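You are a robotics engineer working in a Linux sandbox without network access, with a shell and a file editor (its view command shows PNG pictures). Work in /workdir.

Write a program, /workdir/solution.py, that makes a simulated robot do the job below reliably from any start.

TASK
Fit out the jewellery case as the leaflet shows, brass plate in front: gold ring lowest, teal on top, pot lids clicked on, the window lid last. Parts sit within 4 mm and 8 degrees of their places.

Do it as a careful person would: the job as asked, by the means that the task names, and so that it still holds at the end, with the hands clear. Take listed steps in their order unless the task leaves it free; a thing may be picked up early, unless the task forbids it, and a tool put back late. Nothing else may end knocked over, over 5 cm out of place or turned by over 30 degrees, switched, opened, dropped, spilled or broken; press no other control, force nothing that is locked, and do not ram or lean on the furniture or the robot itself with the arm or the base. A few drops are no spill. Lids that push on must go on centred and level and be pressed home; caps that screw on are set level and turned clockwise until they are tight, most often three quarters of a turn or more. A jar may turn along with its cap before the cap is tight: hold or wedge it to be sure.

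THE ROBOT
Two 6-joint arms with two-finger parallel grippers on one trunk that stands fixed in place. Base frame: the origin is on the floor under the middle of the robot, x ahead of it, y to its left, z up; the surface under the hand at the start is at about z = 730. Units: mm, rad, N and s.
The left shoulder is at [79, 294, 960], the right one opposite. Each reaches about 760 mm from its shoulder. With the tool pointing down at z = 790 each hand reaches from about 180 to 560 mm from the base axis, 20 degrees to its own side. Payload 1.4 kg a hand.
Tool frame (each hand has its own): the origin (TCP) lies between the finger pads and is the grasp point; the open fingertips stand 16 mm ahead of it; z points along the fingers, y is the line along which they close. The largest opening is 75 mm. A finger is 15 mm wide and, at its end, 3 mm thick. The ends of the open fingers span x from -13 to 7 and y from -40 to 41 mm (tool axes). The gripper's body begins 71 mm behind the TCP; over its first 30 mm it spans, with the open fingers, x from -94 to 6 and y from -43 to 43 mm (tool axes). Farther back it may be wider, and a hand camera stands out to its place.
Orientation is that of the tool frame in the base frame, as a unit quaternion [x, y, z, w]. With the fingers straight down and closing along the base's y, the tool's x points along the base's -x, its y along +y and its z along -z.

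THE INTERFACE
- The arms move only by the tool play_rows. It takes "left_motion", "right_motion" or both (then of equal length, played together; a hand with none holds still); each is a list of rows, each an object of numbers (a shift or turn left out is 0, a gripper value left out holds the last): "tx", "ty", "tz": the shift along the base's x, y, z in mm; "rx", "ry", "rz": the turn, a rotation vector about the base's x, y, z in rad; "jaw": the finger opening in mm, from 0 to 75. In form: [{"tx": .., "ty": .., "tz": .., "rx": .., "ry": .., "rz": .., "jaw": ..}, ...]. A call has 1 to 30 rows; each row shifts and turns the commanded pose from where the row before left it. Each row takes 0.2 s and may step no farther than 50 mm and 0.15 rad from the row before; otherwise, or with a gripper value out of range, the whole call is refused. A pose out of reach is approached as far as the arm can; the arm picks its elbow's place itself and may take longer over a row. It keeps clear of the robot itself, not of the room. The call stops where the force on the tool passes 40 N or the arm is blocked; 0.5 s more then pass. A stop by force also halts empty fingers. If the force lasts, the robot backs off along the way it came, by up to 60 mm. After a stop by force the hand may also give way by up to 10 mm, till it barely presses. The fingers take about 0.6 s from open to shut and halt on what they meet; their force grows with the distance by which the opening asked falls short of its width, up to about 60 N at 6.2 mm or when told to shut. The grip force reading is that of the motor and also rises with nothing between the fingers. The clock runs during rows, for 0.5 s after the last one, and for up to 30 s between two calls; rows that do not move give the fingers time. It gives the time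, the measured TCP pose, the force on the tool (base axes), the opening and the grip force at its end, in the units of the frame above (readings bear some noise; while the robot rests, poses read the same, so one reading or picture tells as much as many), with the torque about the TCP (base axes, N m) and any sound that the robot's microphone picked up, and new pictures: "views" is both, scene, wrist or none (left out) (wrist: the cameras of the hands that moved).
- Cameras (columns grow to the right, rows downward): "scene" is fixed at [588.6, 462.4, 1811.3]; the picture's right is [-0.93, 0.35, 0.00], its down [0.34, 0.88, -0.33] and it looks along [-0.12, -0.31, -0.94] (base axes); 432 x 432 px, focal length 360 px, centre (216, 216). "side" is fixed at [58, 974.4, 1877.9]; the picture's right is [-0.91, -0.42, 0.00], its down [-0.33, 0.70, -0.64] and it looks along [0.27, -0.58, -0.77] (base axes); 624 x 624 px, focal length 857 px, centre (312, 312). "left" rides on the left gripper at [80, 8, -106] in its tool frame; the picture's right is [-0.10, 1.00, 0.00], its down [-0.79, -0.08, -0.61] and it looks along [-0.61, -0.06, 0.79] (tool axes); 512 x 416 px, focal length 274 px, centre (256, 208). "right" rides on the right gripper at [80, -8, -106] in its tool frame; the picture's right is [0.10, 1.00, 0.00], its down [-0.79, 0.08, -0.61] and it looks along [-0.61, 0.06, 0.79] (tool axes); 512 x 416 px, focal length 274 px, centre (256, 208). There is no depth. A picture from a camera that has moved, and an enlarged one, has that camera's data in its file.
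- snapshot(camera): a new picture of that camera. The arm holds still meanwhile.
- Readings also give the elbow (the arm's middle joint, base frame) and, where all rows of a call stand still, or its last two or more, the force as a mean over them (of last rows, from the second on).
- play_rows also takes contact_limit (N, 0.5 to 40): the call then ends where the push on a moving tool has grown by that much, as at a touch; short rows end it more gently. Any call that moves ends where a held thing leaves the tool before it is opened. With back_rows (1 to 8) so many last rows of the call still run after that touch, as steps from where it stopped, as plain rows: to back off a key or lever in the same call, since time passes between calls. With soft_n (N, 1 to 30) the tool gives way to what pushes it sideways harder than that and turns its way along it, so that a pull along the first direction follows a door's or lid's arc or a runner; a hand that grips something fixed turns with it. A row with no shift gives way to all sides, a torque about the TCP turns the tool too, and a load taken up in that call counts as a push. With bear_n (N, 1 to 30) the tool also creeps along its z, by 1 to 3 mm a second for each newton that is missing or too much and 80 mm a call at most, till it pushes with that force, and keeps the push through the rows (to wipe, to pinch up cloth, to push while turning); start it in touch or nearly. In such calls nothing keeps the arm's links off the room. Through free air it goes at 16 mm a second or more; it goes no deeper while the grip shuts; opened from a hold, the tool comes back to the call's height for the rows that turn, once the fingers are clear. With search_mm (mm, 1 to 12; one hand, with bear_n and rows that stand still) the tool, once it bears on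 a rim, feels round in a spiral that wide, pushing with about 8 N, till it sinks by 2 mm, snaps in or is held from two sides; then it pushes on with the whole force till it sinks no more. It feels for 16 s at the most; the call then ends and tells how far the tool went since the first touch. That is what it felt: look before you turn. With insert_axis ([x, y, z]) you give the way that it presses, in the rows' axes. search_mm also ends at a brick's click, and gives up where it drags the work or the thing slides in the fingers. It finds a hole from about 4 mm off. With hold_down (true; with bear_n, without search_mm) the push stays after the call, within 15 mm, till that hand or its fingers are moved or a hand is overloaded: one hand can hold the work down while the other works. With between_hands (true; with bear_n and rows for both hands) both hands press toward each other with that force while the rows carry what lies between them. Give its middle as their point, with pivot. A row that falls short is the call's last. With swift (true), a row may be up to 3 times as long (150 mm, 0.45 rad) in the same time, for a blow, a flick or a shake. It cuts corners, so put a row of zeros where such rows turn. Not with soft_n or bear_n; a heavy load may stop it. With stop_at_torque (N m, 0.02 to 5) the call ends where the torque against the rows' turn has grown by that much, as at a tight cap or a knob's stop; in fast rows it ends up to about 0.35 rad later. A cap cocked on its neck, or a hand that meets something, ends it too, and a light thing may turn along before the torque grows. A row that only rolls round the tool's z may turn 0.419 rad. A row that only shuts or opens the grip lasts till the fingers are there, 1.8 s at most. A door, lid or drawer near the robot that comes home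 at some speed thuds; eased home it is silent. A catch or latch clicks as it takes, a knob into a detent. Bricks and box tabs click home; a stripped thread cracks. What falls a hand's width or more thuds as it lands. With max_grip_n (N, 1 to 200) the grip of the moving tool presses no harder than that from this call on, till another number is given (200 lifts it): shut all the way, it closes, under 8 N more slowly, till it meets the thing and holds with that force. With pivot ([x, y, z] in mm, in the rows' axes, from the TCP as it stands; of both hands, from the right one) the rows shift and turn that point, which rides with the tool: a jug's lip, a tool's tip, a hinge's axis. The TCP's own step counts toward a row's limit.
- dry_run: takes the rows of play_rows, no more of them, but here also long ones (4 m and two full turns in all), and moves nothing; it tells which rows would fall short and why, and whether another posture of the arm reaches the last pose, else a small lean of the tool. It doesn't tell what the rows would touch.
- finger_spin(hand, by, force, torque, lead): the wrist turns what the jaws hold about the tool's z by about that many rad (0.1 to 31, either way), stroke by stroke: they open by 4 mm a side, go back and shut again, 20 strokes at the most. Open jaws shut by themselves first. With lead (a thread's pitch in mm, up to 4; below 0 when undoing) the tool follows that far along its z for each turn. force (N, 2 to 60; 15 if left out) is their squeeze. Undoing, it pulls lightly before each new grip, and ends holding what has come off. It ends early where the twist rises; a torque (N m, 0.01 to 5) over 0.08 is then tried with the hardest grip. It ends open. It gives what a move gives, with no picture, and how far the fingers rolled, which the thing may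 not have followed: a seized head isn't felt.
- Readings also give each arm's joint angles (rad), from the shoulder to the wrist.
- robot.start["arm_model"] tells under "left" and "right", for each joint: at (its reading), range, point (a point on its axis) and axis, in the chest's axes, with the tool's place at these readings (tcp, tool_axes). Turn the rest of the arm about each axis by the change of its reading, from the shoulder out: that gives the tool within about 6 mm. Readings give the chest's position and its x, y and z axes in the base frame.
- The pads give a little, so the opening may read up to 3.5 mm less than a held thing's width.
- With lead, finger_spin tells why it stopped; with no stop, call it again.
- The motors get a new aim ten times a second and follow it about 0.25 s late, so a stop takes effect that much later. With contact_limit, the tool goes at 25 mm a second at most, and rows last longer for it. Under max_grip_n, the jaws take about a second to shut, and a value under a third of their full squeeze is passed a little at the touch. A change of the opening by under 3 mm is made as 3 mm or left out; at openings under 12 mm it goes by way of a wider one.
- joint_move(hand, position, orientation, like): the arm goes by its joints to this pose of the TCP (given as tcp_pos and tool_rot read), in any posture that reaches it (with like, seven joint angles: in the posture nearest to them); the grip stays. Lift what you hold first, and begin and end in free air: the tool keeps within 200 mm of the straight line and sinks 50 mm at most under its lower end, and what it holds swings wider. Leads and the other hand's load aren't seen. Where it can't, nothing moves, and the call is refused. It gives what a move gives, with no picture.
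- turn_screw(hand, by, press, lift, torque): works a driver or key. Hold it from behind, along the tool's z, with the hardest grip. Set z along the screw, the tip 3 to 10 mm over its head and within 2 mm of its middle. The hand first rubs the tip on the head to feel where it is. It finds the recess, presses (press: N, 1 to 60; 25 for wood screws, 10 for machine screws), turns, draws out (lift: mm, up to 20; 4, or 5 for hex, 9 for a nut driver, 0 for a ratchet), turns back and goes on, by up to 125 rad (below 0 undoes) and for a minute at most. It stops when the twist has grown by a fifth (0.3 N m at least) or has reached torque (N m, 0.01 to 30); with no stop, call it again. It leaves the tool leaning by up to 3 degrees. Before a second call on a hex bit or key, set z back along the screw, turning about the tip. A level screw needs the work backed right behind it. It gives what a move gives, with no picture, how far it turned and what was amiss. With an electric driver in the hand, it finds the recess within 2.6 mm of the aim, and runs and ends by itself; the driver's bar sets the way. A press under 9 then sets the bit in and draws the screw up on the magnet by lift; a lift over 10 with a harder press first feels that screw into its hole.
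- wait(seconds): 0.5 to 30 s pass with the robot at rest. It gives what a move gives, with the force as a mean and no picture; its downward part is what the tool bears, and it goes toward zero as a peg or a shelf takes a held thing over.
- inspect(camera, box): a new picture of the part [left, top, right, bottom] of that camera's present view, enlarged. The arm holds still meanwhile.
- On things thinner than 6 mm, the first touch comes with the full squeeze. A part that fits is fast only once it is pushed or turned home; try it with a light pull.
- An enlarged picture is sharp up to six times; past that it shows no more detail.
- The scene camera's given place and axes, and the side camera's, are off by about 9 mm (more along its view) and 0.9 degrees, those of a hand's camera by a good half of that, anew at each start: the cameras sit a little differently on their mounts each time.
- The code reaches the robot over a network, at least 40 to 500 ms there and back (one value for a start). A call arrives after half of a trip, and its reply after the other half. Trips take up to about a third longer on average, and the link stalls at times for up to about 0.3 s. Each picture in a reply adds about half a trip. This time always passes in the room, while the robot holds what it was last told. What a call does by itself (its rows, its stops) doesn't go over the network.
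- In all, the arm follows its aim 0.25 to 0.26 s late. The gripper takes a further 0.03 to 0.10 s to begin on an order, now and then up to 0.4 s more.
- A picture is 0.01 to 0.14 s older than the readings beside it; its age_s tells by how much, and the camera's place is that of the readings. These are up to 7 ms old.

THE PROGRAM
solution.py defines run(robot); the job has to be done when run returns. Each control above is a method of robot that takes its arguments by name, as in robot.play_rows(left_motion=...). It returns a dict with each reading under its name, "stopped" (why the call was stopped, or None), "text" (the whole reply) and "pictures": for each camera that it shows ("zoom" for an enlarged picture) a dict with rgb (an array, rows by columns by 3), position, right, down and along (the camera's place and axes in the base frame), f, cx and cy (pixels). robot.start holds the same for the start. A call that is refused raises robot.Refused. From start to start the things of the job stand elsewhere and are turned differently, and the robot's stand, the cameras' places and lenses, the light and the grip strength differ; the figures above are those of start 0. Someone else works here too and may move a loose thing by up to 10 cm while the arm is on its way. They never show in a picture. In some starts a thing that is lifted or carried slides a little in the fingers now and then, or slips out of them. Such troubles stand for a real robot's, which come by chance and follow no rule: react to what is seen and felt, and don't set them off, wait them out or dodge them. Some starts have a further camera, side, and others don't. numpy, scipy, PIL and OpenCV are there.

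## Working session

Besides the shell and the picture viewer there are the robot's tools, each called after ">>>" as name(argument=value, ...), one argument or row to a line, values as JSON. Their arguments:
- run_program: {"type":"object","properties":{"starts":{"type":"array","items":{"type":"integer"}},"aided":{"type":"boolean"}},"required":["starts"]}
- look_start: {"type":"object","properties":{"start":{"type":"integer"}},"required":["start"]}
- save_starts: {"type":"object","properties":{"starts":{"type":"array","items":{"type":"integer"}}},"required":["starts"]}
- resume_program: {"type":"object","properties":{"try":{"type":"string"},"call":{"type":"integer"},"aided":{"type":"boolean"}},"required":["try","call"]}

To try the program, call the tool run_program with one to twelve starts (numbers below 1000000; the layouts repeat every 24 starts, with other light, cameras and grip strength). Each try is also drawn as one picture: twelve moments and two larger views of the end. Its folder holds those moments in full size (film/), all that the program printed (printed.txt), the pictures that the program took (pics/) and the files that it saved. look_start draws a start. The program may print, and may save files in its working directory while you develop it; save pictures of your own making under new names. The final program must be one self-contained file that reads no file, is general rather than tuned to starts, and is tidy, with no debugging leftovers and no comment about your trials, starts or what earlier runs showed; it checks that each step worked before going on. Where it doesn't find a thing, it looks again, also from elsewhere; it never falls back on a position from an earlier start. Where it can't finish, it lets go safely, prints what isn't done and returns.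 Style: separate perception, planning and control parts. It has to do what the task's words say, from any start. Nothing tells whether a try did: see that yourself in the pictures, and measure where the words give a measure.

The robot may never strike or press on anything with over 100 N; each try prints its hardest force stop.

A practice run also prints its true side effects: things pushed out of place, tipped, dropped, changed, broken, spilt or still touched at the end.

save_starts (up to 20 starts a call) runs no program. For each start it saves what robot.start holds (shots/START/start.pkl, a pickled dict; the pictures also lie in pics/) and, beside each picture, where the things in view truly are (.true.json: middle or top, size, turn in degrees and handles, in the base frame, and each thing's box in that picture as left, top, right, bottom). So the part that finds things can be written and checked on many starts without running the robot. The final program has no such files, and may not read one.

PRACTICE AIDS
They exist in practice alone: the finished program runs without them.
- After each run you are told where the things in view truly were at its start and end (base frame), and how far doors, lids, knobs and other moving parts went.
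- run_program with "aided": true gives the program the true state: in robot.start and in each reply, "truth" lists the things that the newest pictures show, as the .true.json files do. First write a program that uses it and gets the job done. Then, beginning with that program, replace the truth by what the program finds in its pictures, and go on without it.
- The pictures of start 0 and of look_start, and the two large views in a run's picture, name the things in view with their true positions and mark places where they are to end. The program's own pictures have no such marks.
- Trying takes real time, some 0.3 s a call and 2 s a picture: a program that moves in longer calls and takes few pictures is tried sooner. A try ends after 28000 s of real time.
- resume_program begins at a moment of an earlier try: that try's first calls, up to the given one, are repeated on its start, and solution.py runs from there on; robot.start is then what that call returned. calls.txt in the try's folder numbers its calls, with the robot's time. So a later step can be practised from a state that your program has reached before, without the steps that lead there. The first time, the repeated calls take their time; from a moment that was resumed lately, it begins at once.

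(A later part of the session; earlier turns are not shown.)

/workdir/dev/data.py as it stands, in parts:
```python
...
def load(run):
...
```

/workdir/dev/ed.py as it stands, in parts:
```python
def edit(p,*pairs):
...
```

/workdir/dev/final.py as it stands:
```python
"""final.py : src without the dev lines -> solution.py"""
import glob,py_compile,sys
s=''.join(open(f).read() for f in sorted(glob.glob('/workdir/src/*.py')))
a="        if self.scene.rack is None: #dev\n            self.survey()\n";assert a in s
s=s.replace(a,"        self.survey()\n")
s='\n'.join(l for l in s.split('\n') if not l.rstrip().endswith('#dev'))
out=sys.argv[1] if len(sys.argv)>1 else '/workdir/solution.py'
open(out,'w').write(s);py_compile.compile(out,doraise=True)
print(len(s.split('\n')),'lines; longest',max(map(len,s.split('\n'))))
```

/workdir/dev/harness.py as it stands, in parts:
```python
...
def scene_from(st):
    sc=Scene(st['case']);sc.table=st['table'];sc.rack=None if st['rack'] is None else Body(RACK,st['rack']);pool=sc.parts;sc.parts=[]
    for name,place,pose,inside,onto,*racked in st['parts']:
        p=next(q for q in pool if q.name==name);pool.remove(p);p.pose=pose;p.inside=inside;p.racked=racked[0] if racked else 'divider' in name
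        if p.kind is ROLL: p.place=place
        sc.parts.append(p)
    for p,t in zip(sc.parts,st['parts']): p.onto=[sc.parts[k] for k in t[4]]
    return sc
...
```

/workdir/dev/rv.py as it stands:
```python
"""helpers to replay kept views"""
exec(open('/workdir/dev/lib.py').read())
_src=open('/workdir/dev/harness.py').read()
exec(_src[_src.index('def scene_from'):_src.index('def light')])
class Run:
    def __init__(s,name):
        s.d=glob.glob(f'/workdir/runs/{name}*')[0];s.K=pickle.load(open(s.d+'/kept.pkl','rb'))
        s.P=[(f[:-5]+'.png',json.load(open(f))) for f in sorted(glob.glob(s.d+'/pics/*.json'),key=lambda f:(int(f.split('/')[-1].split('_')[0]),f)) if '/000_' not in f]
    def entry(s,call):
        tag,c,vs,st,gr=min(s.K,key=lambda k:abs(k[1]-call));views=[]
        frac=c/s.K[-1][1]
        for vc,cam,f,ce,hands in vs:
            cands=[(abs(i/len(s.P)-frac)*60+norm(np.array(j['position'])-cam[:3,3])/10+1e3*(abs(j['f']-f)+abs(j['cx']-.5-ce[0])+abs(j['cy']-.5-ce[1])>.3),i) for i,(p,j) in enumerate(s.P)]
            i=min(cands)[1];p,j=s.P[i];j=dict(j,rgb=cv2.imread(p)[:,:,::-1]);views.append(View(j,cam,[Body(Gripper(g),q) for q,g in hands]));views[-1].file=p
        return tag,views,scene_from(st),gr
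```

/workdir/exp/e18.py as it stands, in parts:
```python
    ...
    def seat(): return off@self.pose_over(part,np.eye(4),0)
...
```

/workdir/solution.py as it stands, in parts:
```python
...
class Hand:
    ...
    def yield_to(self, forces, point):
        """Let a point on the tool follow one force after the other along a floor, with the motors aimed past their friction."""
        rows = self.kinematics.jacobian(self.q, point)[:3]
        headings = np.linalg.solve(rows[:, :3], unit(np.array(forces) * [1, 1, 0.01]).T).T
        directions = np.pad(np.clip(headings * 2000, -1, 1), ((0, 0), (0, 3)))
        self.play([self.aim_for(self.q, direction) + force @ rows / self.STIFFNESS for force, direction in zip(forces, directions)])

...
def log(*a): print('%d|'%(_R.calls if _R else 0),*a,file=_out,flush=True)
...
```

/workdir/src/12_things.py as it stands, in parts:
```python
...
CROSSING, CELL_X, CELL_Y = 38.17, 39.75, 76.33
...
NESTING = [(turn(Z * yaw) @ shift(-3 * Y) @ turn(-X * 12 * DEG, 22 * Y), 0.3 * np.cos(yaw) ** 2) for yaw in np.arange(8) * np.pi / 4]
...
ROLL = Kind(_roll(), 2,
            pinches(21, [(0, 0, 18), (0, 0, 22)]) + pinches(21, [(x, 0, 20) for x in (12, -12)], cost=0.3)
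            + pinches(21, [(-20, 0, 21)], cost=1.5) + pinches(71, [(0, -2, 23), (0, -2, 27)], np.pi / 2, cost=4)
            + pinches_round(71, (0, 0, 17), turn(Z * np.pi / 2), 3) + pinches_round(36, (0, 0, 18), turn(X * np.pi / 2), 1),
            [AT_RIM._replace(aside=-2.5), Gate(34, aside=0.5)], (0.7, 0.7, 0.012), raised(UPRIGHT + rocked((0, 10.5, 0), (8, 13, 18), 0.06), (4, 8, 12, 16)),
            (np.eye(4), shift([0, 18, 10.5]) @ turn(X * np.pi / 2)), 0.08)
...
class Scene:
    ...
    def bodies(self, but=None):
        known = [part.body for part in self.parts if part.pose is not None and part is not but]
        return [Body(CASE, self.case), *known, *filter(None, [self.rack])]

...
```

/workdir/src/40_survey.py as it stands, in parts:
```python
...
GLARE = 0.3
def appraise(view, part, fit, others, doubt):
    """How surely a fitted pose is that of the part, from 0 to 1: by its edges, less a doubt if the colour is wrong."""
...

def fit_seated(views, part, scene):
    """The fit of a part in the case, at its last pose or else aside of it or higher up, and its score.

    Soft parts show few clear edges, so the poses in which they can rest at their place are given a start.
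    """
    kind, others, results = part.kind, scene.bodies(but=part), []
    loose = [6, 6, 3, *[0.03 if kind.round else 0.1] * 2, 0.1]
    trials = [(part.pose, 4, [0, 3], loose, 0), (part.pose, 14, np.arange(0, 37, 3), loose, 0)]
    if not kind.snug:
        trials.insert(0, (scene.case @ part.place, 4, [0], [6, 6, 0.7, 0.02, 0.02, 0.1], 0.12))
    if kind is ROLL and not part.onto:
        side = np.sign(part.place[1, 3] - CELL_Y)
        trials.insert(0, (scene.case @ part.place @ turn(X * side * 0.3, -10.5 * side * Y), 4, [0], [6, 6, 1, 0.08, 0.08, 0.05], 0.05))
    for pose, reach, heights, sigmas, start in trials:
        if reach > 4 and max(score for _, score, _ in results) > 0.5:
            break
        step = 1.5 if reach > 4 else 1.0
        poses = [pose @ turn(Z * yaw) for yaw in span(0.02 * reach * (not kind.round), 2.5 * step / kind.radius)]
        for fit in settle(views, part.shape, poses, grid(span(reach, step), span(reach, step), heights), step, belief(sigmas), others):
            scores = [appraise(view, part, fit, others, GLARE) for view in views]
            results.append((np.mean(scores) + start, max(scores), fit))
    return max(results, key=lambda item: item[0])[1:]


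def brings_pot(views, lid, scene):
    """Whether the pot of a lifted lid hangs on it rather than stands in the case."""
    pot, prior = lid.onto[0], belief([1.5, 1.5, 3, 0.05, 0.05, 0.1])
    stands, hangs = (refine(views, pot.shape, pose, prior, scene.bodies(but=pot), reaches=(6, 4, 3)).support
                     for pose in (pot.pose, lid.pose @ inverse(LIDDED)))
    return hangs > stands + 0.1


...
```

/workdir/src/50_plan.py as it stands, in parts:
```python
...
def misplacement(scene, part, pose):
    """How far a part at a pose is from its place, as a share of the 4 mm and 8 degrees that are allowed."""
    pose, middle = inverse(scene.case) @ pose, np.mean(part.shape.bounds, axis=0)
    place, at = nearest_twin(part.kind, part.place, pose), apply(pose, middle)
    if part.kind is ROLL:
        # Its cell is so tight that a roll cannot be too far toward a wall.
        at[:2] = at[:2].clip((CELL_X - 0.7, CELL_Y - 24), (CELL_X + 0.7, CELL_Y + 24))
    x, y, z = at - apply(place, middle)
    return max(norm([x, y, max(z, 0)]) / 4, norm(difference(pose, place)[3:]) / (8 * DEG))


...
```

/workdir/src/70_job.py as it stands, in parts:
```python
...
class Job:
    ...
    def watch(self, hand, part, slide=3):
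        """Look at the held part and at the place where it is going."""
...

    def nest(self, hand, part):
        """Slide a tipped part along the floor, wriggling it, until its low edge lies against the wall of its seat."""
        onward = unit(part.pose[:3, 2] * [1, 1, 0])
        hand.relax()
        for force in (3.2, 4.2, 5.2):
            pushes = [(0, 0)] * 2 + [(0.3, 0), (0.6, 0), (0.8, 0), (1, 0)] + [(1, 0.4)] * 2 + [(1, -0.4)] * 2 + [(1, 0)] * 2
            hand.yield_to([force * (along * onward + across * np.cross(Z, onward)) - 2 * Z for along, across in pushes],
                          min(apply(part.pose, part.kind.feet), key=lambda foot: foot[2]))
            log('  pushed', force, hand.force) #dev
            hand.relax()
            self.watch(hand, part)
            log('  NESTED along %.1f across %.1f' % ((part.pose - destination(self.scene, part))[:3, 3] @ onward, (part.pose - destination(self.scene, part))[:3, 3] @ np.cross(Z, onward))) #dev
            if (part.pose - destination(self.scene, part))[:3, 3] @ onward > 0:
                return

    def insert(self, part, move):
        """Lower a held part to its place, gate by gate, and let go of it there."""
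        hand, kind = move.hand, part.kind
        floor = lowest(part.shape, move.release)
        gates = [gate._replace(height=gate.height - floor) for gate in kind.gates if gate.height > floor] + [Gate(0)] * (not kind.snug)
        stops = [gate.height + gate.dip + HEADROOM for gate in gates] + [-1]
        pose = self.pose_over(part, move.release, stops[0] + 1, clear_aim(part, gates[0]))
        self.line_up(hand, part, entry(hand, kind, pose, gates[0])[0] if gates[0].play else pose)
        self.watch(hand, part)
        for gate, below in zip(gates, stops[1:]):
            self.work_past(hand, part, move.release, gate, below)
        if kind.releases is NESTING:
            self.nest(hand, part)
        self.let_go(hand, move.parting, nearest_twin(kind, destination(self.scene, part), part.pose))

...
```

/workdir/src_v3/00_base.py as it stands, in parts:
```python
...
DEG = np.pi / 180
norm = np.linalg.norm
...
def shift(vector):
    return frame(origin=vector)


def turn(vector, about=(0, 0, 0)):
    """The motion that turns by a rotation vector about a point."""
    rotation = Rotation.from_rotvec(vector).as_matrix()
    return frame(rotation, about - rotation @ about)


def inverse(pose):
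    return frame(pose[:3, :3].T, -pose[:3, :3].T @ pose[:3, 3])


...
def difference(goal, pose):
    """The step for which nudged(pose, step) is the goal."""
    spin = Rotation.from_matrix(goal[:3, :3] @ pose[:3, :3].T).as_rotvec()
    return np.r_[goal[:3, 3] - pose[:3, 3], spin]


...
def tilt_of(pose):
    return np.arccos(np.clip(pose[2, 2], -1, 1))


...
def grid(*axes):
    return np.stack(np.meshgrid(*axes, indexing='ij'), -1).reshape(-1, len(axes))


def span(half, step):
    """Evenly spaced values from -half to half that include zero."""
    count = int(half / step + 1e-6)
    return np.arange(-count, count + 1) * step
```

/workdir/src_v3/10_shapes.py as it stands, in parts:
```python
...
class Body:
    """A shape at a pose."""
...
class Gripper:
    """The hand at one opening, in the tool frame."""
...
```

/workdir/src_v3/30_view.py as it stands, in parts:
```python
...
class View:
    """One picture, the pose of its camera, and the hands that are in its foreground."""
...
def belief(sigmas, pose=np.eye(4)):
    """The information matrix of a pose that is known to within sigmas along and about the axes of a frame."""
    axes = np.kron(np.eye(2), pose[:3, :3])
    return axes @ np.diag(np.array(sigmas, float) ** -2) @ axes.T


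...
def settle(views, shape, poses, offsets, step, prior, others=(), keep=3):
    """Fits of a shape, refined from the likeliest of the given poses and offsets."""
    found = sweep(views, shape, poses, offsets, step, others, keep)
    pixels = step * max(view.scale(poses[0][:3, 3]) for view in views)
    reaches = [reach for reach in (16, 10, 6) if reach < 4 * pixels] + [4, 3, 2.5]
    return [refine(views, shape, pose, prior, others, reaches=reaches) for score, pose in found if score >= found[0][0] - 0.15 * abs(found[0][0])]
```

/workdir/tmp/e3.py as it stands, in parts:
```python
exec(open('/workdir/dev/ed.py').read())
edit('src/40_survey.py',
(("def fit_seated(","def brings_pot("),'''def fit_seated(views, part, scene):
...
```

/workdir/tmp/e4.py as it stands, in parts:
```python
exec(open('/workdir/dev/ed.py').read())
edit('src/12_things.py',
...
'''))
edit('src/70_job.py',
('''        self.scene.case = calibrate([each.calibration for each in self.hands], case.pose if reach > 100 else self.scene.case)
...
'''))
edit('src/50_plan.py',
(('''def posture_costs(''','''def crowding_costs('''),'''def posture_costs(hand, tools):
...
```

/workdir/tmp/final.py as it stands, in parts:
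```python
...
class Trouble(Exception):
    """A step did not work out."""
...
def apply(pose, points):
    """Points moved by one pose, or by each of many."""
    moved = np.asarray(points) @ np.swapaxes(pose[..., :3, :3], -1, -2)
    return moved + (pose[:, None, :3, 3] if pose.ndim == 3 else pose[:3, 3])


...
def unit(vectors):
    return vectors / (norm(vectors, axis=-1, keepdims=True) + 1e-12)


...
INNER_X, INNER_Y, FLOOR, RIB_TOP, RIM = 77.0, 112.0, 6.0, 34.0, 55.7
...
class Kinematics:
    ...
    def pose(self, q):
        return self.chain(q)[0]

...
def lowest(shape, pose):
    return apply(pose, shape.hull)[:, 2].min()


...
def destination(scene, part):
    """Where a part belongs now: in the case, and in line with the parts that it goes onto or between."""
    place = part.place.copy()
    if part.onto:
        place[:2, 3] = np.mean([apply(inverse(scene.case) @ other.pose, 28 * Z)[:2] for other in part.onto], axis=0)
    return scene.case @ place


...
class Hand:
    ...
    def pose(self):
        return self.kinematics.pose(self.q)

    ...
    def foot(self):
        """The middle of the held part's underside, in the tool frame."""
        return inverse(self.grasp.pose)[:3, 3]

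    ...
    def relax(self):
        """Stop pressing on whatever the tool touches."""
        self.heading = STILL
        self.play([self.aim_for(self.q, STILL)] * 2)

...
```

```bash
cd /workdir; cat > tmp/e1.py <<'EOF'
exec(open('/workdir/dev/ed.py').read())
edit('src/40_survey.py',
(('''def fit_seated(views, part, scene):''','''def brings_pot('''),
'''def likely_rests(part, place):
    """The ways in which a part tends to come to rest at its place: poses, how sure their height and tilt are, and a start."""
    rests = [] if part.kind.snug else [([place], 0.7, 0.02, 0.12)]
    if part.kind is ROLL and not part.onto:
        side = np.sign(part.place[1, 3] - CELL_Y)
        rests.append(([place @ turn(X * side * 0.3, -10.5 * side * Y)], 1, 0.08, 0.05))
    if part.kind.releases is NESTING:
        perched = [place @ turn(Z * yaw) @ shift(-1.5 * Y) @ turn(-X * 7 * DEG, 22 * Y) for yaw in np.arange(12) * np.pi / 6]
        rests += [([place], 2, 0.005, 0.1), (perched, 2, 0.02, 0.05)]
    return rests


def fit_seated(views, part, scene):
    """The fit of a part in the case, and its score: in a likely way of resting, at its last pose, or else aside of that or higher up."""
    kind, others, results = part.kind, scene.bodies(but=part), []
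    trials = [(4, [0], *rest) for rest in likely_rests(part, scene.case @ part.place)]
    trials += [(reach, heights, [part.pose], 3, 0.03 if kind.round else 0.1, 0) for reach, heights in ((4, [0, 3]), (14, np.arange(0, 37, 3)))]
    for reach, heights, poses, sinking, tilt, start in trials:
        if reach > 4 and max(score for _, score, _ in results) > 0.5:
            break
        step, prior = 1.5 if reach > 4 else 1.0, belief([6, 6, sinking, tilt, tilt, 0.1])
        poses = [pose @ turn(Z * yaw) for pose in poses for yaw in span(0.02 * reach * (not kind.round), 2.5 * step / kind.radius)]
        for fit in settle(views, part.shape, poses, grid(span(reach, step), span(reach, step), heights), step, prior, others):
            scores = [appraise(view, part, fit, others, GLARE) for view in views]
            results.append((np.mean(scores) + start, max(scores), fit))
    return max(results, key=lambda item: item[0])[1:]


'''))
edit('src/50_plan.py',
('''    return max(norm([x, y, max(z, 0)]) / 4, norm(difference(pose, place)[3:]) / (8 * DEG))''',
'''    return max(norm([x, y, max(z, 0)]) / 4, norm(difference(pose, place)[3:]) / ((5 if part.kind.releases is NESTING else 8) * DEG))'''),
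('''as a share of the 4 mm and 8 degrees that are allowed."""''','''as a share of the 4 mm and 8 degrees that are allowed; less in a seat."""'''))
EOF
python3 tmp/e1.py; cat dev/lib.py | head -20
cat > tmp/seat3.py <<'EOF'
exec(open('/workdir/dev/rv.py').read())
E=pickle.load(open('/workdir/tmp/seat.pkl','rb'))
def mk(t):
    f,cam,foc,ce,hands=t
    return View(dict(rgb=cv2.imread(f)[:,:,::-1],f=foc,cx=ce[0]+.5,cy=ce[1]+.5),cam,[Body(Gripper(g),q) for q,g in hands])
rows=[]
for e in E:
    sc=scene_from(e['state']);part=[p for p in sc.parts if p.name==e['name']][0];v=mk(e['view']);place=sc.case@part.place
    part.pose=place
    s,f=fit_seated([v],part,sc);P=inverse(place)@f.pose
    rows.append((e['truth']['tilt'],e['truth']['centre'][2],e['run'],e['name'],tilt_of(P)/DEG,s,misplacement(sc,part,f.pose),P[:3,3],e['call']))
for r in sorted(rows,key=lambda r:(r[0]>1,r[6])):
    if r[0]>1 or r[6]>0.4: print('%2d %d %s %-9s tilt %.1f score %.2f err %.2f'%r[:7],r[7].round(1),r[8])
EOF
time python3 tmp/seat3.py
```

```text
import glob,pickle,sys,time,json
for _f in sorted(glob.glob('/workdir/src/*.py')): exec(compile(open(_f).read(),_f,'exec'))
def log(*a): print(*a)
np.set_printoptions(precision=1,suppress=True,linewidth=200)
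def draw(view,items,k=2,box=None):
    im=cv2.resize(np.ascontiguousarray(view.rgb[:,:,::-1]),None,fx=k,fy=k,interpolation=cv2.INTER_CUBIC)
    for o in items:
        for p in (o.pixels if hasattr(o,'pixels') else o): cv2.circle(im,tuple(int(round(((c+.5)*k-.5)*16)) for c in p),14,(0,255,255),-1,cv2.LINE_AA,4)
    if box is not None:
        b=(np.array(box)*k).astype(int).clip(0);im=im[b[1]:b[3],b[0]:b[2]]
    return im
def mont(ims,cols,f='/workdir/tmp/m.png',w=None):
    if w: ims=[cv2.resize(i,(w,max(1,i.shape[0]*w//i.shape[1])),interpolation=cv2.INTER_AREA if w<i.shape[1] else cv2.INTER_CUBIC) for i in ims]
    H=max(i.shape[0] for i in ims);W=max(i.shape[1] for i in ims)
    ims=[np.pad(i,((0,H-i.shape[0]+2),(0,W-i.shape[1]+2),(0,0))) for i in ims]
    while len(ims)%cols: ims.append(ims[0]*0)
    cv2.imwrite(f,np.vstack([np.hstack(ims[i:i+cols]) for i in range(0,len(ims),cols)]))
def label(im,t):
    im=np.ascontiguousarray(im);cv2.putText(im,t,(3,14),0,.5,(0,0,0),3);cv2.putText(im,t,(3,14),0,.5,(255,255,255),1);return im
def bundle(make,x0,xsig,groups,iters=4,reach=3,log=print):
 0 758 037_start118 red pot   tilt 0.1 score 0.84 err 0.68 [ 2.7 -0.6 -0.6] 363
 0 758 037_start116 red pot   tilt 0.2 score 0.71 err 0.73 [2.6 1.2 0.8] 153
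 0 758 037_start116 green pot tilt 0.7 score 0.74 err 0.80 [-0.1  0.1  3.2] 306
 0 752 036_start109 white pot tilt 0.1 score 0.48 err 1.32 [-3.8 -3.7  0.6] 468
 0 762 037_start115 red pot   tilt 0.4 score 0.76 err 5.75 [21.9  6.5  2.8] 547
10 762 036_start109 white pot tilt 0.1 score 0.32 err 1.20 [-2.9 -3.7  1. ] 216
 6 760 036_start118 white pot tilt 6.2 score 0.78 err 1.23 [1.4 1.3 2.3] 229
 6 760 036_start113 red pot   tilt 6.3 score 0.67 err 1.27 [0.3 1.  2.3] 128
 6 760 036_start118 red pot   tilt 6.4 score 0.72 err 1.29 [2.3 0.1 1.4] 381
 7 766 036_start113 ring post tilt 6.6 score 0.62 err 1.32 [1.9 3.1 2.1] 423
 5 760 036_start116 green pot tilt 6.7 score 0.78 err 1.34 [ 0.2 -1.9  2. ] 262
 6 760 036_start98 green pot tilt 6.8 score 0.79 err 1.35 [2.6 0.6 0.5] 280
 7 760 036_start116 red pot   tilt 6.9 score 0.70 err 1.38 [-0.6  2.2  2.3] 113
 7 761 036_start98 red pot   tilt 6.9 score 0.66 err 1.38 [2.8 0.3 2.2] 325
 7 766 036_start118 ring post tilt 6.9 score 0.74 err 1.39 [ 4.1 -3.1  1.3] 275
 7 766 036_start116 ring post tilt 7.0 score 0.74 err 1.40 [3.6 0.1 1.8] 401
 7 761 036_start113 white pot tilt 7.0 score 0.67 err 1.40 [2.7 1.3 1.9] 583
 7 761 036_start109 red pot   tilt 7.0 score 0.79 err 1.40 [1.2 2.9 1.4] 129
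 7 761 036_start98 white pot tilt 7.0 score 0.68 err 1.41 [2.3 1.5 2.4] 375
 7 766 036_start113 ring post tilt 7.0 score 0.64 err 1.41 [ 4.2 -0.5  2.1] 196
 8 767 036_start98 ring post tilt 7.1 score 0.66 err 1.42 [3.  3.5 1.8] 424
 8 761 036_start113 green pot tilt 7.4 score 0.74 err 1.48 [1.  2.8 2.2] 77
 7 760 037_start113 red pot   tilt 7.7 score 0.69 err 1.54 [-2.8  1.5  2.6] 380
 6 766 036_start118 ring post tilt 6.7 score 0.74 err 1.55 [ 7.2 -1.7  3. ] 477
 8 761 036_start98 red pot   tilt 8.0 score 0.64 err 1.61 [ 3.6 -0.6  2.6] 520
10 762 037_start113 green pot tilt 8.3 score 0.65 err 1.66 [2.5 6.6 2.1] 82
11 767 036_start107 ring post tilt 10.5 score 0.64 err 2.10 [ 8.3 -2.   3.6] 219
real	0m38.912s
user	0m38.197s
sys	0m0.932s
```

```bash
cd /workdir; cat > tmp/e1.py <<'EOF'
exec(open('/workdir/dev/ed.py').read())
edit('src/70_job.py',
(('''    def nest(self, hand, part):''','''    def insert(self, part, move):'''),
'''    def nest(self, hand, part):
        """Slide a tipped part along the floor, wriggling it, until its low edge lies against the wall of its seat."""
        def progress():
            return (part.pose - destination(self.scene, part))[:3, 3] @ onward

        onward = unit(part.pose[:3, 2] * [1, 1, 0])
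        if progress() > 0.5 and lowest(part.shape, inverse(self.scene.case) @ part.pose) > FLOOR + 2:
            raise Trouble(f'the {part.name} has come down on the wall of its seat')
        hand.relax()
        for force in (3.2, 4.2):
            pushes = [(0, 0)] * 2 + [(0.3, 0), (0.6, 0), (0.8, 0), (1, 0)] + [(1, 0.4)] * 2 + [(1, -0.4)] * 2 + [(1, 0)] * 2
            hand.yield_to([force * (along * onward + across * np.cross(Z, onward)) - 2 * Z for along, across in pushes],
                          min(apply(part.pose, part.kind.feet), key=lambda foot: foot[2]))
            hand.relax()
            self.watch(hand, part)
            log('  NESTED along %.1f across %.1f' % (progress(), (part.pose - destination(self.scene, part))[:3, 3] @ np.cross(Z, onward))) #dev
            if progress() > -0.5:
                return

'''))
EOF
python3 tmp/e1.py; cp -r src src_v4; python3 dev/final.py tmp/final_check.py; python3 dev/mk.py; tail -5 solution.py; cat dev/ov.py
```

```text
2505 lines; longest 160
    except Exception: log(traceback.format_exc());print(traceback.format_exc()[-300:])
    log('END sim %d real %d cpu %d'%(_R.time,time.time()-_t0,time.process_time()));pickle.dump(_kept,open('kept.pkl','wb'));pickle.dump(_hops,open('hops.pkl','wb'))

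STOP=99
STATE=''
"""ov.py RUNPREFIX : per part calls, gate tries, troubles"""
import sys,glob,re,collections
for d in sorted(glob.glob(f'/workdir/runs/{sys.argv[1]}*')):
    L=open(d+'/out.txt').read().split('\n');out=[];cur=None;tr=collections.Counter()
    def flush(c):
        if cur: out.append('%s:%d%s%s'%(cur['n'],c-cur['c'],'p%d'%cur['p'] if cur['p']>1 else '','('+','.join('%s*%d'%kv for kv in cur['g'].items())+')' if cur['g'] else '')+('T%d'%cur['t'] if cur['t'] else ''))
    for l in L:
        m=re.match(r'(\d+)\| (.*)',l)
        if not m: continue
        c=int(m[1]);t=m[2].strip()
        if t.startswith('==='):
            flush(c);n=re.match(r'=== \d+ (.*?)  sim',t)[1];cur=dict(n=''.join(w[:2] if i else w[:2] for i,w in enumerate(n.split())),c=c,g=collections.Counter(),t=0,p=0)
        elif t.startswith('END'): flush(c);out.append('| '+t)
        elif cur and t.startswith('GATE'):
            m=re.search(r' (\d+) try (\d+)',t)
            if int(m[2]): cur['g'][m[1]]+=1
        elif cur and t.startswith('gap '): cur['p']+=1
        elif t.startswith('TROUBLE'):
            tr[t[8:70]]+=1
            if cur: cur['t']+=1
        elif t.startswith(('LOST','GIVE','CAP')): tr[t[:60]]+=1
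        elif 'Traceback' in t: tr['CRASH']+=1
    print(d.split('/')[-1],' '.join(out));print('    ',dict(tr))
```

>>> run_program(
  starts=[133,137,139,142,140,135,124,132,141,143],
)

```text
start 133: the program ran to its end; ended at 2523 s after 1295 calls; force stops 0; side effects: none; picture: runs/038_start133/film.png
truly, at the start (base frame, mm): walnut jewellery case middle [593.0, 123.0, 764.0], turned -88.0 degrees; long divider middle [476.0, 400.0, 758.0], turned -88.0 degrees; short divider middle [436.0, 399.0, 758.0], turned -88.0 degrees; short divider middle [396.0, 398.0, 758.0], turned -88.0 degrees; pink ring roll middle [380.0, -253.0, 754.0], turned -87.0 degrees; pink ring roll middle [619.0, -357.0, 740.0], turned -90.0 degrees; pink ring roll middle [667.0, -61.0, 754.0], turned -53.0 degrees; blue watch pillow middle [631.0, -243.0, 754.0], turned -135.0 degrees; black ring post middle [365.0, 214.0, 757.0], turned 144.0 degrees; gold band ring middle [435.0, 79.0, 740.0], turned -88.0 degrees; silver band ring middle [446.0, 18.0, 740.0], turned -122.0 degrees; teal band ring middle [433.0, 139.0, 740.0], turned -88.0 degrees; white earring pot middle [556.0, -153.0, 752.0], turned -88.0 degrees; red earring pot middle [558.0, -238.0, 752.0], turned -88.0 degrees; green earring pot middle [572.0, -59.0, 752.0], turned 106.0 degrees; window lid middle [611.0, 404.0, 755.0], turned -88.0 degrees
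truly, at the end (base frame, mm): walnut jewellery case middle [593.0, 123.0, 764.0], turned -89.0 degrees; long divider middle [594.0, 122.0, 759.0], turned -89.0 degrees; short divider middle [595.0, 85.0, 759.0], turned -179.0 degrees; short divider middle [593.0, 160.0, 759.0], turned -179.0 degrees; pink ring roll middle [632.0, 223.0, 760.0], turned -85.0 degrees; pink ring roll middle [633.0, 179.0, 760.0], turned -86.0 degrees; pink ring roll middle [632.0, 201.0, 760.0], turned -86.0 degrees; blue watch pillow middle [632.0, 49.0, 760.0], turned 91.0 degrees; black ring post middle [633.0, 124.0, 764.0], turned -155.0 degrees; gold band ring middle [632.0, 125.0, 754.0], turned -74.0 degrees; silver band ring middle [632.0, 124.0, 763.0], turned -92.0 degrees; teal band ring middle [634.0, 124.0, 772.0], turned -72.0 degrees; white earring pot middle [553.0, 198.0, 758.0], turned -47.0 degrees; red earring pot middle [555.0, 121.0, 758.0], turned -13.0 degrees; green earring pot middle [557.0, 45.0, 758.0], turned 94.0 degrees; window lid middle [593.0, 123.0, 805.0], turned -89.0 degrees

start 137: the program ran to its end; ended at 2615 s after 1318 calls; force stops 0; side effects: none; picture: runs/038_start137/film.png
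truly, at the start (base frame, mm): walnut jewellery case middle [594.0, 88.0, 764.0], turned -92.0 degrees; long divider middle [493.0, 371.0, 758.0], turned -92.0 degrees; short divider middle [453.0, 372.0, 758.0], turned -92.0 degrees; short divider middle [413.0, 374.0, 758.0], turned -92.0 degrees; pink ring roll middle [376.0, -235.0, 754.0], turned 0.0 degrees; pink ring roll middle [623.0, -172.0, 754.0], turned -1.0 degrees; pink ring roll middle [658.0, -331.0, 754.0], turned -102.0 degrees; blue watch pillow middle [723.0, -175.0, 752.0], turned -96.0 degrees; black ring post middle [381.0, 194.0, 758.0], turned 155.0 degrees; gold band ring middle [434.0, 53.0, 740.0], turned -92.0 degrees; silver band ring middle [432.0, -7.0, 740.0], turned -92.0 degrees; teal band ring middle [435.0, 113.0, 740.0], turned -92.0 degrees; white earring pot middle [559.0, -178.0, 752.0], turned -54.0 degrees; red earring pot middle [539.0, -270.0, 752.0], turned -92.0 degrees; green earring pot middle [544.0, -100.0, 752.0], turned -92.0 degrees; window lid middle [628.0, 367.0, 755.0], turned -92.0 degrees
truly, at the end (base frame, mm): walnut jewellery case middle [589.0, 89.0, 764.0], turned -91.0 degrees; long divider middle [590.0, 89.0, 759.0], turned -91.0 degrees; short divider middle [589.0, 51.0, 759.0], turned 179.0 degrees; short divider middle [591.0, 127.0, 759.0], turned 179.0 degrees; pink ring roll middle [631.0, 188.0, 760.0], turned 91.0 degrees; pink ring roll middle [632.0, 141.0, 760.0], turned 92.0 degrees; pink ring roll middle [631.0, 166.0, 760.0], turned -90.0 degrees; blue watch pillow middle [628.0, 11.0, 760.0], turned -92.0 degrees; black ring post middle [629.0, 89.0, 764.0], turned 156.0 degrees; gold band ring middle [627.0, 88.0, 754.0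], turned -49.0 degrees; silver band ring middle [628.0, 90.0, 763.0], turned -49.0 degrees; teal band ring middle [628.0, 89.0, 772.0], turned -77.0 degrees; white earring pot middle [553.0, 166.0, 758.0], turned -50.0 degrees; red earring pot middle [551.0, 90.0, 758.0], turned -93.0 degrees; green earring pot middle [550.0, 14.0, 758.0], turned -127.0 degrees; window lid middle [591.0, 89.0, 805.0], turned -91.0 degrees

start 139: the program ran to its end; ended at 2766 s after 1328 calls; force stops 0; side effects: none; picture: runs/038_start139/film.png
truly, at the start (base frame, mm): walnut jewellery case middle [604.0, 118.0, 764.0], turned -90.0 degrees; long divider middle [497.0, 399.0, 758.0], turned -90.0 degrees; short divider middle [457.0, 399.0, 758.0], turned -90.0 degrees; short divider middle [417.0, 399.0, 758.0], turned -90.0 degrees; pink ring roll middle [671.0, -116.0, 754.0], turned -68.0 degrees; pink ring roll middle [519.0, -323.0, 754.0], turned -68.0 degrees; pink ring roll middle [731.0, -192.0, 753.0], turned -41.0 degrees; blue watch pillow middle [629.0, -280.0, 754.0], turned -54.0 degrees; black ring post middle [393.0, 269.0, 758.0], turned -160.0 degrees; gold band ring middle [444.0, 79.0, 740.0], turned -90.0 degrees; silver band ring middle [444.0, 19.0, 740.0], turned -90.0 degrees; teal band ring middle [432.0, 136.0, 740.0], turned 93.0 degrees; white earring pot middle [542.0, -139.0, 752.0], turned 50.0 degrees; red earring pot middle [557.0, -242.0, 752.0], turned -90.0 degrees; green earring pot middle [541.0, -54.0, 752.0], turned -68.0 degrees; window lid middle [632.0, 398.0, 755.0], turned -90.0 degrees
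truly, at the end (base frame, mm): walnut jewellery case middle [604.0, 118.0, 764.0], turned -90.0 degrees; long divider middle [605.0, 118.0, 759.0], turned 90.0 degrees; short divider middle [605.0, 80.0, 759.0], turned 180.0 degrees; short divider middle [606.0, 156.0, 759.0], turned 180.0 degrees; pink ring roll middle [645.0, 172.0, 760.0], turned -91.0 degrees; pink ring roll middle [647.0, 217.0, 760.0], turned -88.0 degrees; pink ring roll middle [647.0, 194.0, 760.0], turned -90.0 degrees; blue watch pillow middle [644.0, 43.0, 760.0], turned -92.0 degrees; black ring post middle [644.0, 118.0, 764.0], turned 171.0 degrees; gold band ring middle [644.0, 118.0, 754.0], turned -93.0 degrees; silver band ring middle [643.0, 118.0, 763.0], turned -60.0 degrees; teal band ring middle [643.0, 119.0, 772.0], turned 77.0 degrees; white earring pot middle [567.0, 195.0, 758.0], turned 122.0 degrees; red earring pot middle [566.0, 118.0, 758.0], turned -34.0 degrees; green earring pot middle [566.0, 42.0, 758.0], turned -90.0 degrees; window lid middle [605.0, 119.0, 805.0], turned -90.0 degrees

start 142: the program ran to its end; ended at 2655 s after 1642 calls; force stops 0; side effects: none; picture: runs/038_start142/film.png
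truly, at the start (base frame, mm): walnut jewellery case middle [593.0, 125.0, 764.0], turned -89.0 degrees; long divider middle [480.0, 404.0, 758.0], turned -89.0 degrees; short divider middle [440.0, 403.0, 758.0], turned -89.0 degrees; short divider middle [400.0, 403.0, 758.0], turned -89.0 degrees; pink ring roll middle [651.0, -54.0, 754.0], turned -86.0 degrees; pink ring roll middle [410.0, -239.0, 754.0], turned 6.0 degrees; pink ring roll middle [709.0, -156.0, 754.0], turned 73.0 degrees; blue watch pillow middle [383.0, -62.0, 754.0], turned -119.0 degrees; black ring post middle [409.0, 266.0, 758.0], turned 106.0 degrees; gold band ring middle [434.0, 83.0, 740.0], turned -89.0 degrees; silver band ring middle [435.0, 23.0, 740.0], turned -89.0 degrees; teal band ring middle [434.0, 143.0, 740.0], turned -89.0 degrees; white earring pot middle [567.0, -156.0, 752.0], turned 62.0 degrees; red earring pot middle [547.0, -252.0, 752.0], turned -86.0 degrees; green earring pot middle [551.0, -66.0, 752.0], turned -89.0 degrees; window lid middle [615.0, 405.0, 755.0], turned -89.0 degrees
truly, at the end (base frame, mm): walnut jewellery case middle [593.0, 125.0, 764.0], turned -89.0 degrees; long divider middle [594.0, 124.0, 759.0], turned -89.0 degrees; short divider middle [595.0, 86.0, 759.0], turned -179.0 degrees; short divider middle [594.0, 162.0, 759.0], turned -179.0 degrees; pink ring roll middle [633.0, 180.0, 760.0], turned -86.0 degrees; pink ring roll middle [634.0, 224.0, 760.0], turned 93.0 degrees; pink ring roll middle [633.0, 202.0, 760.0], turned 91.0 degrees; blue watch pillow middle [633.0, 49.0, 760.0], turned -89.0 degrees; black ring post middle [633.0, 126.0, 764.0], turned 76.0 degrees; gold band ring middle [632.0, 126.0, 754.0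], turned -60.0 degrees; silver band ring middle [632.0, 126.0, 763.0], turned -60.0 degrees; teal band ring middle [632.0, 127.0, 772.0], turned -74.0 degrees; white earring pot middle [555.0, 201.0, 758.0], turned 121.0 degrees; red earring pot middle [555.0, 124.0, 758.0], turned 92.0 degrees; green earring pot middle [556.0, 47.0, 758.0], turned -60.0 degrees; window lid middle [594.0, 125.0, 805.0], turned -90.0 degrees

start 140: the program ran to its end; ended at 2539 s after 1314 calls; force stops 0; side effects: none; picture: runs/038_start140/film.png
truly, at the start (base frame, mm): walnut jewellery case middle [544.0, 180.0, 764.0], turned -90.0 degrees; long divider middle [435.0, 460.0, 758.0], turned -90.0 degrees; short divider middle [395.0, 460.0, 758.0], turned -90.0 degrees; short divider middle [355.0, 460.0, 758.0], turned -90.0 degrees; pink ring roll middle [636.0, 11.0, 754.0], turned -65.0 degrees; pink ring roll middle [694.0, -156.0, 748.0], turned -16.0 degrees; pink ring roll middle [338.0, -43.0, 754.0], turned -135.0 degrees; blue watch pillow middle [497.0, -286.0, 752.0], turned 9.0 degrees; black ring post middle [328.0, 127.0, 758.0], turned 106.0 degrees; gold band ring middle [385.0, 140.0, 740.0], turned -90.0 degrees; silver band ring middle [385.0, 80.0, 740.0], turned -90.0 degrees; teal band ring middle [385.0, 200.0, 740.0], turned -90.0 degrees; white earring pot middle [517.0, -104.0, 752.0], turned 42.0 degrees; red earring pot middle [501.0, -195.0, 752.0], turned 90.0 degrees; green earring pot middle [500.0, -10.0, 752.0], turned -90.0 degrees; window lid middle [570.0, 460.0, 755.0], turned -90.0 degrees
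truly, at the end (base frame, mm): walnut jewellery case middle [545.0, 180.0, 764.0], turned -90.0 degrees; long divider middle [546.0, 180.0, 759.0], turned -90.0 degrees; short divider middle [546.0, 142.0, 759.0], turned 180.0 degrees; short divider middle [546.0, 218.0, 759.0], turned 180.0 degrees; pink ring roll middle [584.0, 256.0, 760.0], turned -89.0 degrees; pink ring roll middle [585.0, 233.0, 760.0], turned -87.0 degrees; pink ring roll middle [585.0, 279.0, 760.0], turned -88.0 degrees; blue watch pillow middle [585.0, 104.0, 760.0], turned 89.0 degrees; black ring post middle [585.0, 180.0, 764.0], turned -137.0 degrees; gold band ring middle [583.0, 180.0, 754.0], turned -76.0 degrees; silver band ring middle [583.0, 180.0, 763.0], turned -76.0 degrees; teal band ring middle [584.0, 180.0, 772.0], turned -91.0 degrees; white earring pot middle [507.0, 257.0, 758.0], turned 64.0 degrees; red earring pot middle [507.0, 180.0, 758.0], turned 166.0 degrees; green earring pot middle [507.0, 104.0, 758.0], turned -95.0 degrees; window lid middle [546.0, 180.0, 805.0], turned -90.0 degrees

start 135: the program ran to its end; ended at 2165 s after 1138 calls; force stops 0; side effects: none; picture: runs/038_start135/film.png
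truly, at the start (base frame, mm): walnut jewellery case middle [496.0, 216.0, 764.0], turned -89.0 degrees; long divider middle [380.0, 493.0, 758.0], turned -89.0 degrees; short divider middle [340.0, 492.0, 758.0], turned -89.0 degrees; short divider middle [300.0, 491.0, 758.0], turned -89.0 degrees; pink ring roll middle [246.0, -104.0, 740.0], turned -37.0 degrees; pink ring roll middle [433.0, -212.0, 754.0], turned 54.0 degrees; pink ring roll middle [657.0, -189.0, 751.0], turned 98.0 degrees; blue watch pillow middle [541.0, 4.0, 754.0], turned -98.0 degrees; black ring post middle [289.0, 357.0, 758.0], turned -173.0 degrees; gold band ring middle [352.0, 189.0, 740.0], turned 172.0 degrees; silver band ring middle [339.0, 112.0, 740.0], turned -89.0 degrees; teal band ring middle [336.0, 232.0, 740.0], turned -89.0 degrees; white earring pot middle [459.0, -60.0, 752.0], turned -89.0 degrees; red earring pot middle [461.0, -145.0, 752.0], turned -89.0 degrees; green earring pot middle [457.0, 25.0, 752.0], turned -89.0 degrees; window lid middle [515.0, 496.0, 755.0], turned -89.0 degrees
truly, at the end (base frame, mm): walnut jewellery case middle [496.0, 215.0, 764.0], turned -88.0 degrees; long divider middle [497.0, 215.0, 759.0], turned 92.0 degrees; short divider middle [498.0, 177.0, 759.0], turned -178.0 degrees; short divider middle [496.0, 253.0, 759.0], turned -178.0 degrees; pink ring roll middle [535.0, 316.0, 760.0], turned -86.0 degrees; pink ring roll middle [534.0, 271.0, 760.0], turned 91.0 degrees; pink ring roll middle [533.0, 293.0, 760.0], turned 92.0 degrees; blue watch pillow middle [536.0, 140.0, 760.0], turned -90.0 degrees; black ring post middle [536.0, 216.0, 764.0], turned -171.0 degrees; gold band ring middle [534.0, 217.0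, 754.0], turned -111.0 degrees; silver band ring middle [535.0, 216.0, 763.0], turned -75.0 degrees; teal band ring middle [535.0, 217.0, 772.0], turned -104.0 degrees; white earring pot middle [455.0, 290.0, 758.0], turned -15.0 degrees; red earring pot middle [458.0, 215.0, 758.0], turned -42.0 degrees; green earring pot middle [459.0, 138.0, 758.0], turned -57.0 degrees; window lid middle [497.0, 215.0, 805.0], turned -88.0 degrees

start 124: the program ran to its end; ended at 2190 s after 1119 calls; force stops 0; side effects: none; picture: runs/038_start124/film.png
truly, at the start (base frame, mm): walnut jewellery case middle [544.0, 80.0, 764.0], turned -90.0 degrees; long divider middle [435.0, 360.0, 758.0], turned -90.0 degrees; short divider middle [395.0, 360.0, 758.0], turned -90.0 degrees; short divider middle [355.0, 360.0, 758.0], turned -90.0 degrees; pink ring roll middle [331.0, -298.0, 754.0], turned -142.0 degrees; pink ring roll middle [691.0, -301.0, 751.0], turned 64.0 degrees; pink ring roll middle [600.0, -240.0, 754.0], turned -115.0 degrees; blue watch pillow middle [571.0, -379.0, 753.0], turned 157.0 degrees; black ring post middle [375.0, 218.0, 758.0], turned 65.0 degrees; gold band ring middle [378.0, 56.0, 740.0], turned -65.0 degrees; silver band ring middle [390.0, -35.0, 740.0], turned 64.0 degrees; teal band ring middle [385.0, 100.0, 740.0], turned -90.0 degrees; white earring pot middle [493.0, -206.0, 752.0], turned 100.0 degrees; red earring pot middle [500.0, -280.0, 752.0], turned -90.0 degrees; green earring pot middle [512.0, -124.0, 752.0], turned 19.0 degrees; window lid middle [570.0, 360.0, 755.0], turned -90.0 degrees
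truly, at the end (base frame, mm): walnut jewellery case middle [545.0, 79.0, 764.0], turned -90.0 degrees; long divider middle [546.0, 79.0, 759.0], turned -90.0 degrees; short divider middle [546.0, 42.0, 759.0], turned 180.0 degrees; short divider middle [547.0, 117.0, 759.0], turned 180.0 degrees; pink ring roll middle [588.0, 179.0, 760.0], turned -88.0 degrees; pink ring roll middle [588.0, 156.0, 760.0], turned 90.0 degrees; pink ring roll middle [587.0, 132.0, 760.0], turned -87.0 degrees; blue watch pillow middle [587.0, 5.0, 760.0], turned -93.0 degrees; black ring post middle [585.0, 80.0, 764.0], turned 54.0 degrees; gold band ring middle [586.0, 81.0, 754.0], turned -15.0 degrees; silver band ring middle [585.0, 81.0, 763.0], turned 76.0 degrees; teal band ring middle [585.0, 80.0, 772.0], turned -59.0 degrees; white earring pot middle [508.0, 155.0, 758.0], turned 165.0 degrees; red earring pot middle [507.0, 80.0, 758.0], turned -82.0 degrees; green earring pot middle [507.0, 3.0, 758.0], turned 12.0 degrees; window lid middle [546.0, 80.0, 805.0], turned -90.0 degrees

start 132: the program ran to its end; ended at 2015 s after 475 calls; force stops 0; side effects: none; picture: runs/038_start132/film.png
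truly, at the start (base frame, mm): walnut jewellery case middle [494.0, 130.0, 764.0], turned -90.0 degrees; long divider middle [385.0, 410.0, 758.0], turned -90.0 degrees; short divider middle [345.0, 410.0, 758.0], turned -90.0 degrees; short divider middle [305.0, 410.0, 758.0], turned -90.0 degrees; pink ring roll middle [600.0, -312.0, 754.0], turned 90.0 degrees; pink ring roll middle [288.0, -258.0, 754.0], turned 160.0 degrees; pink ring roll middle [627.0, -218.0, 753.0], turned 73.0 degrees; blue watch pillow middle [445.0, -304.0, 754.0], turned 100.0 degrees; black ring post middle [279.0, 112.0, 758.0], turned 170.0 degrees; gold band ring middle [335.0, 90.0, 740.0], turned -90.0 degrees; silver band ring middle [335.0, 30.0, 740.0], turned -90.0 degrees; teal band ring middle [335.0, 150.0, 740.0], turned -90.0 degrees; white earring pot middle [434.0, -136.0, 752.0], turned 156.0 degrees; red earring pot middle [450.0, -230.0, 752.0], turned -90.0 degrees; green earring pot middle [450.0, -60.0, 752.0], turned -90.0 degrees; window lid middle [520.0, 410.0, 755.0], turned -90.0 degrees
truly, at the end (base frame, mm): walnut jewellery case middle [494.0, 130.0, 764.0], turned -90.0 degrees; long divider middle [495.0, 130.0, 759.0], turned 90.0 degrees; short divider middle [495.0, 92.0, 759.0], turned -180.0 degrees; short divider middle [495.0, 168.0, 759.0], turned 180.0 degrees; pink ring roll middle [600.0, -312.0, 754.0], turned 90.0 degrees; pink ring roll middle [288.0, -258.0, 754.0], turned 160.0 degrees; pink ring roll middle [627.0, -218.0, 753.0], turned 73.0 degrees; blue watch pillow middle [445.0, -304.0, 754.0], turned 100.0 degrees; black ring post middle [279.0, 112.0, 758.0], turned 170.0 degrees; gold band ring middle [335.0, 90.0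, 740.0], turned -90.0 degrees; silver band ring middle [335.0, 30.0, 740.0], turned -90.0 degrees; teal band ring middle [335.0, 150.0, 740.0], turned -90.0 degrees; white earring pot middle [434.0, -136.0, 752.0], turned 156.0 degrees; red earring pot middle [450.0, -230.0, 752.0], turned -90.0 degrees; green earring pot middle [450.0, -60.0, 752.0], turned -90.0 degrees; window lid middle [520.0, 410.0, 755.0], turned -90.0 degrees
GIVE UP the ring roll could not be brought to its place (the ring roll does not stay in one place)

start 141: the program ran to its end; ended at 2388 s after 651 calls; force stops 0; side effects: none; picture: runs/038_start141/film.png
truly, at the start (base frame, mm): walnut jewellery case middle [443.0, 108.0, 764.0], turned -90.0 degrees; long divider middle [335.0, 389.0, 758.0], turned -90.0 degrees; short divider middle [295.0, 389.0, 758.0], turned -90.0 degrees; short divider middle [255.0, 390.0, 758.0], turned -90.0 degrees; pink ring roll middle [408.0, -300.0, 754.0], turned -94.0 degrees; pink ring roll middle [595.0, -152.0, 751.0], turned 76.0 degrees; pink ring roll middle [497.0, -77.0, 754.0], turned 133.0 degrees; blue watch pillow middle [497.0, -326.0, 754.0], turned 85.0 degrees; black ring post middle [226.0, 139.0, 758.0], turned 96.0 degrees; gold band ring middle [283.0, 69.0, 740.0], turned -90.0 degrees; silver band ring middle [283.0, 9.0, 740.0], turned -90.0 degrees; teal band ring middle [284.0, 129.0, 740.0], turned -90.0 degrees; white earring pot middle [390.0, -159.0, 752.0], turned -170.0 degrees; red earring pot middle [397.0, -251.0, 752.0], turned -90.0 degrees; green earring pot middle [415.0, -77.0, 752.0], turned 104.0 degrees; window lid middle [470.0, 388.0, 755.0], turned -90.0 degrees
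truly, at the end (base frame, mm): walnut jewellery case middle [442.0, 109.0, 764.0], turned -90.0 degrees; long divider middle [443.0, 109.0, 759.0], turned 90.0 degrees; short divider middle [443.0, 70.0, 759.0], turned 180.0 degrees; short divider middle [443.0, 147.0, 759.0], turned 180.0 degrees; pink ring roll middle [484.0, 206.0, 760.0], turned 89.0 degrees; pink ring roll middle [595.0, -152.0, 751.0], turned 76.0 degrees; pink ring roll middle [497.0, -77.0, 754.0], turned 133.0 degrees; blue watch pillow middle [483.0, 34.0, 760.0], turned 89.0 degrees; black ring post middle [482.0, 108.0, 764.0], turned 27.0 degrees; gold band ring middle [283.0, 69.0, 740.0], turned -90.0 degrees; silver band ring middle [283.0, 9.0, 740.0], turned -90.0 degrees; teal band ring middle [284.0, 129.0, 740.0], turned -90.0 degrees; white earring pot middle [390.0, -159.0, 752.0], turned -170.0 degrees; red earring pot middle [397.0, -251.0, 752.0], turned -90.0 degrees; green earring pot middle [415.0, -77.0, 752.0], turned 104.0 degrees; window lid middle [470.0, 388.0, 755.0], turned -90.0 degrees
GIVE UP the ring roll could not be brought to its place (the ring roll does not stay in one place)

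start 143: the program ran to its end; ended at 1790 s after 1064 calls; force stops 0; side effects: none; picture: runs/038_start143/film.png
truly, at the start (base frame, mm): walnut jewellery case middle [538.0, 176.0, 764.0], turned -90.0 degrees; long divider middle [428.0, 456.0, 758.0], turned -90.0 degrees; short divider middle [388.0, 456.0, 758.0], turned -90.0 degrees; short divider middle [348.0, 456.0, 758.0], turned -90.0 degrees; pink ring roll middle [674.0, -190.0, 752.0], turned -126.0 degrees; pink ring roll middle [351.0, 3.0, 754.0], turned 1.0 degrees; pink ring roll middle [422.0, -270.0, 754.0], turned 86.0 degrees; blue watch pillow middle [598.0, -162.0, 754.0], turned -84.0 degrees; black ring post middle [381.0, 331.0, 758.0], turned 128.0 degrees; gold band ring middle [379.0, 153.0, 740.0], turned 159.0 degrees; silver band ring middle [380.0, 76.0, 740.0], turned -90.0 degrees; teal band ring middle [379.0, 196.0, 740.0], turned -90.0 degrees; white earring pot middle [495.0, -99.0, 752.0], turned -90.0 degrees; red earring pot middle [495.0, -184.0, 752.0], turned -90.0 degrees; green earring pot middle [495.0, -14.0, 752.0], turned -90.0 degrees; window lid middle [563.0, 456.0, 755.0], turned -90.0 degrees
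truly, at the end (base frame, mm): walnut jewellery case middle [539.0, 176.0, 764.0], turned -90.0 degrees; long divider middle [540.0, 176.0, 759.0], turned -90.0 degrees; short divider middle [540.0, 138.0, 759.0], turned 180.0 degrees; short divider middle [540.0, 214.0, 759.0], turned -180.0 degrees; pink ring roll middle [579.0, 252.0, 760.0], turned -89.0 degrees; pink ring roll middle [580.0, 229.0, 760.0], turned 93.0 degrees; pink ring roll middle [580.0, 275.0, 760.0], turned 93.0 degrees; blue watch pillow middle [578.0, 99.0, 760.0], turned -90.0 degrees; black ring post middle [579.0, 177.0, 764.0], turned -158.0 degrees; gold band ring middle [577.0, 177.0, 754.0], turned -171.0 degrees; silver band ring middle [578.0, 177.0, 763.0], turned -42.0 degrees; teal band ring middle [578.0, 177.0, 772.0], turned -72.0 degrees; white earring pot middle [500.0, 252.0, 758.0], turned -33.0 degrees; red earring pot middle [501.0, 176.0, 758.0], turned -45.0 degrees; green earring pot middle [501.0, 100.0, 758.0], turned -110.0 degrees; window lid middle [539.0, 176.0, 805.0], turned -90.0 degrees
```

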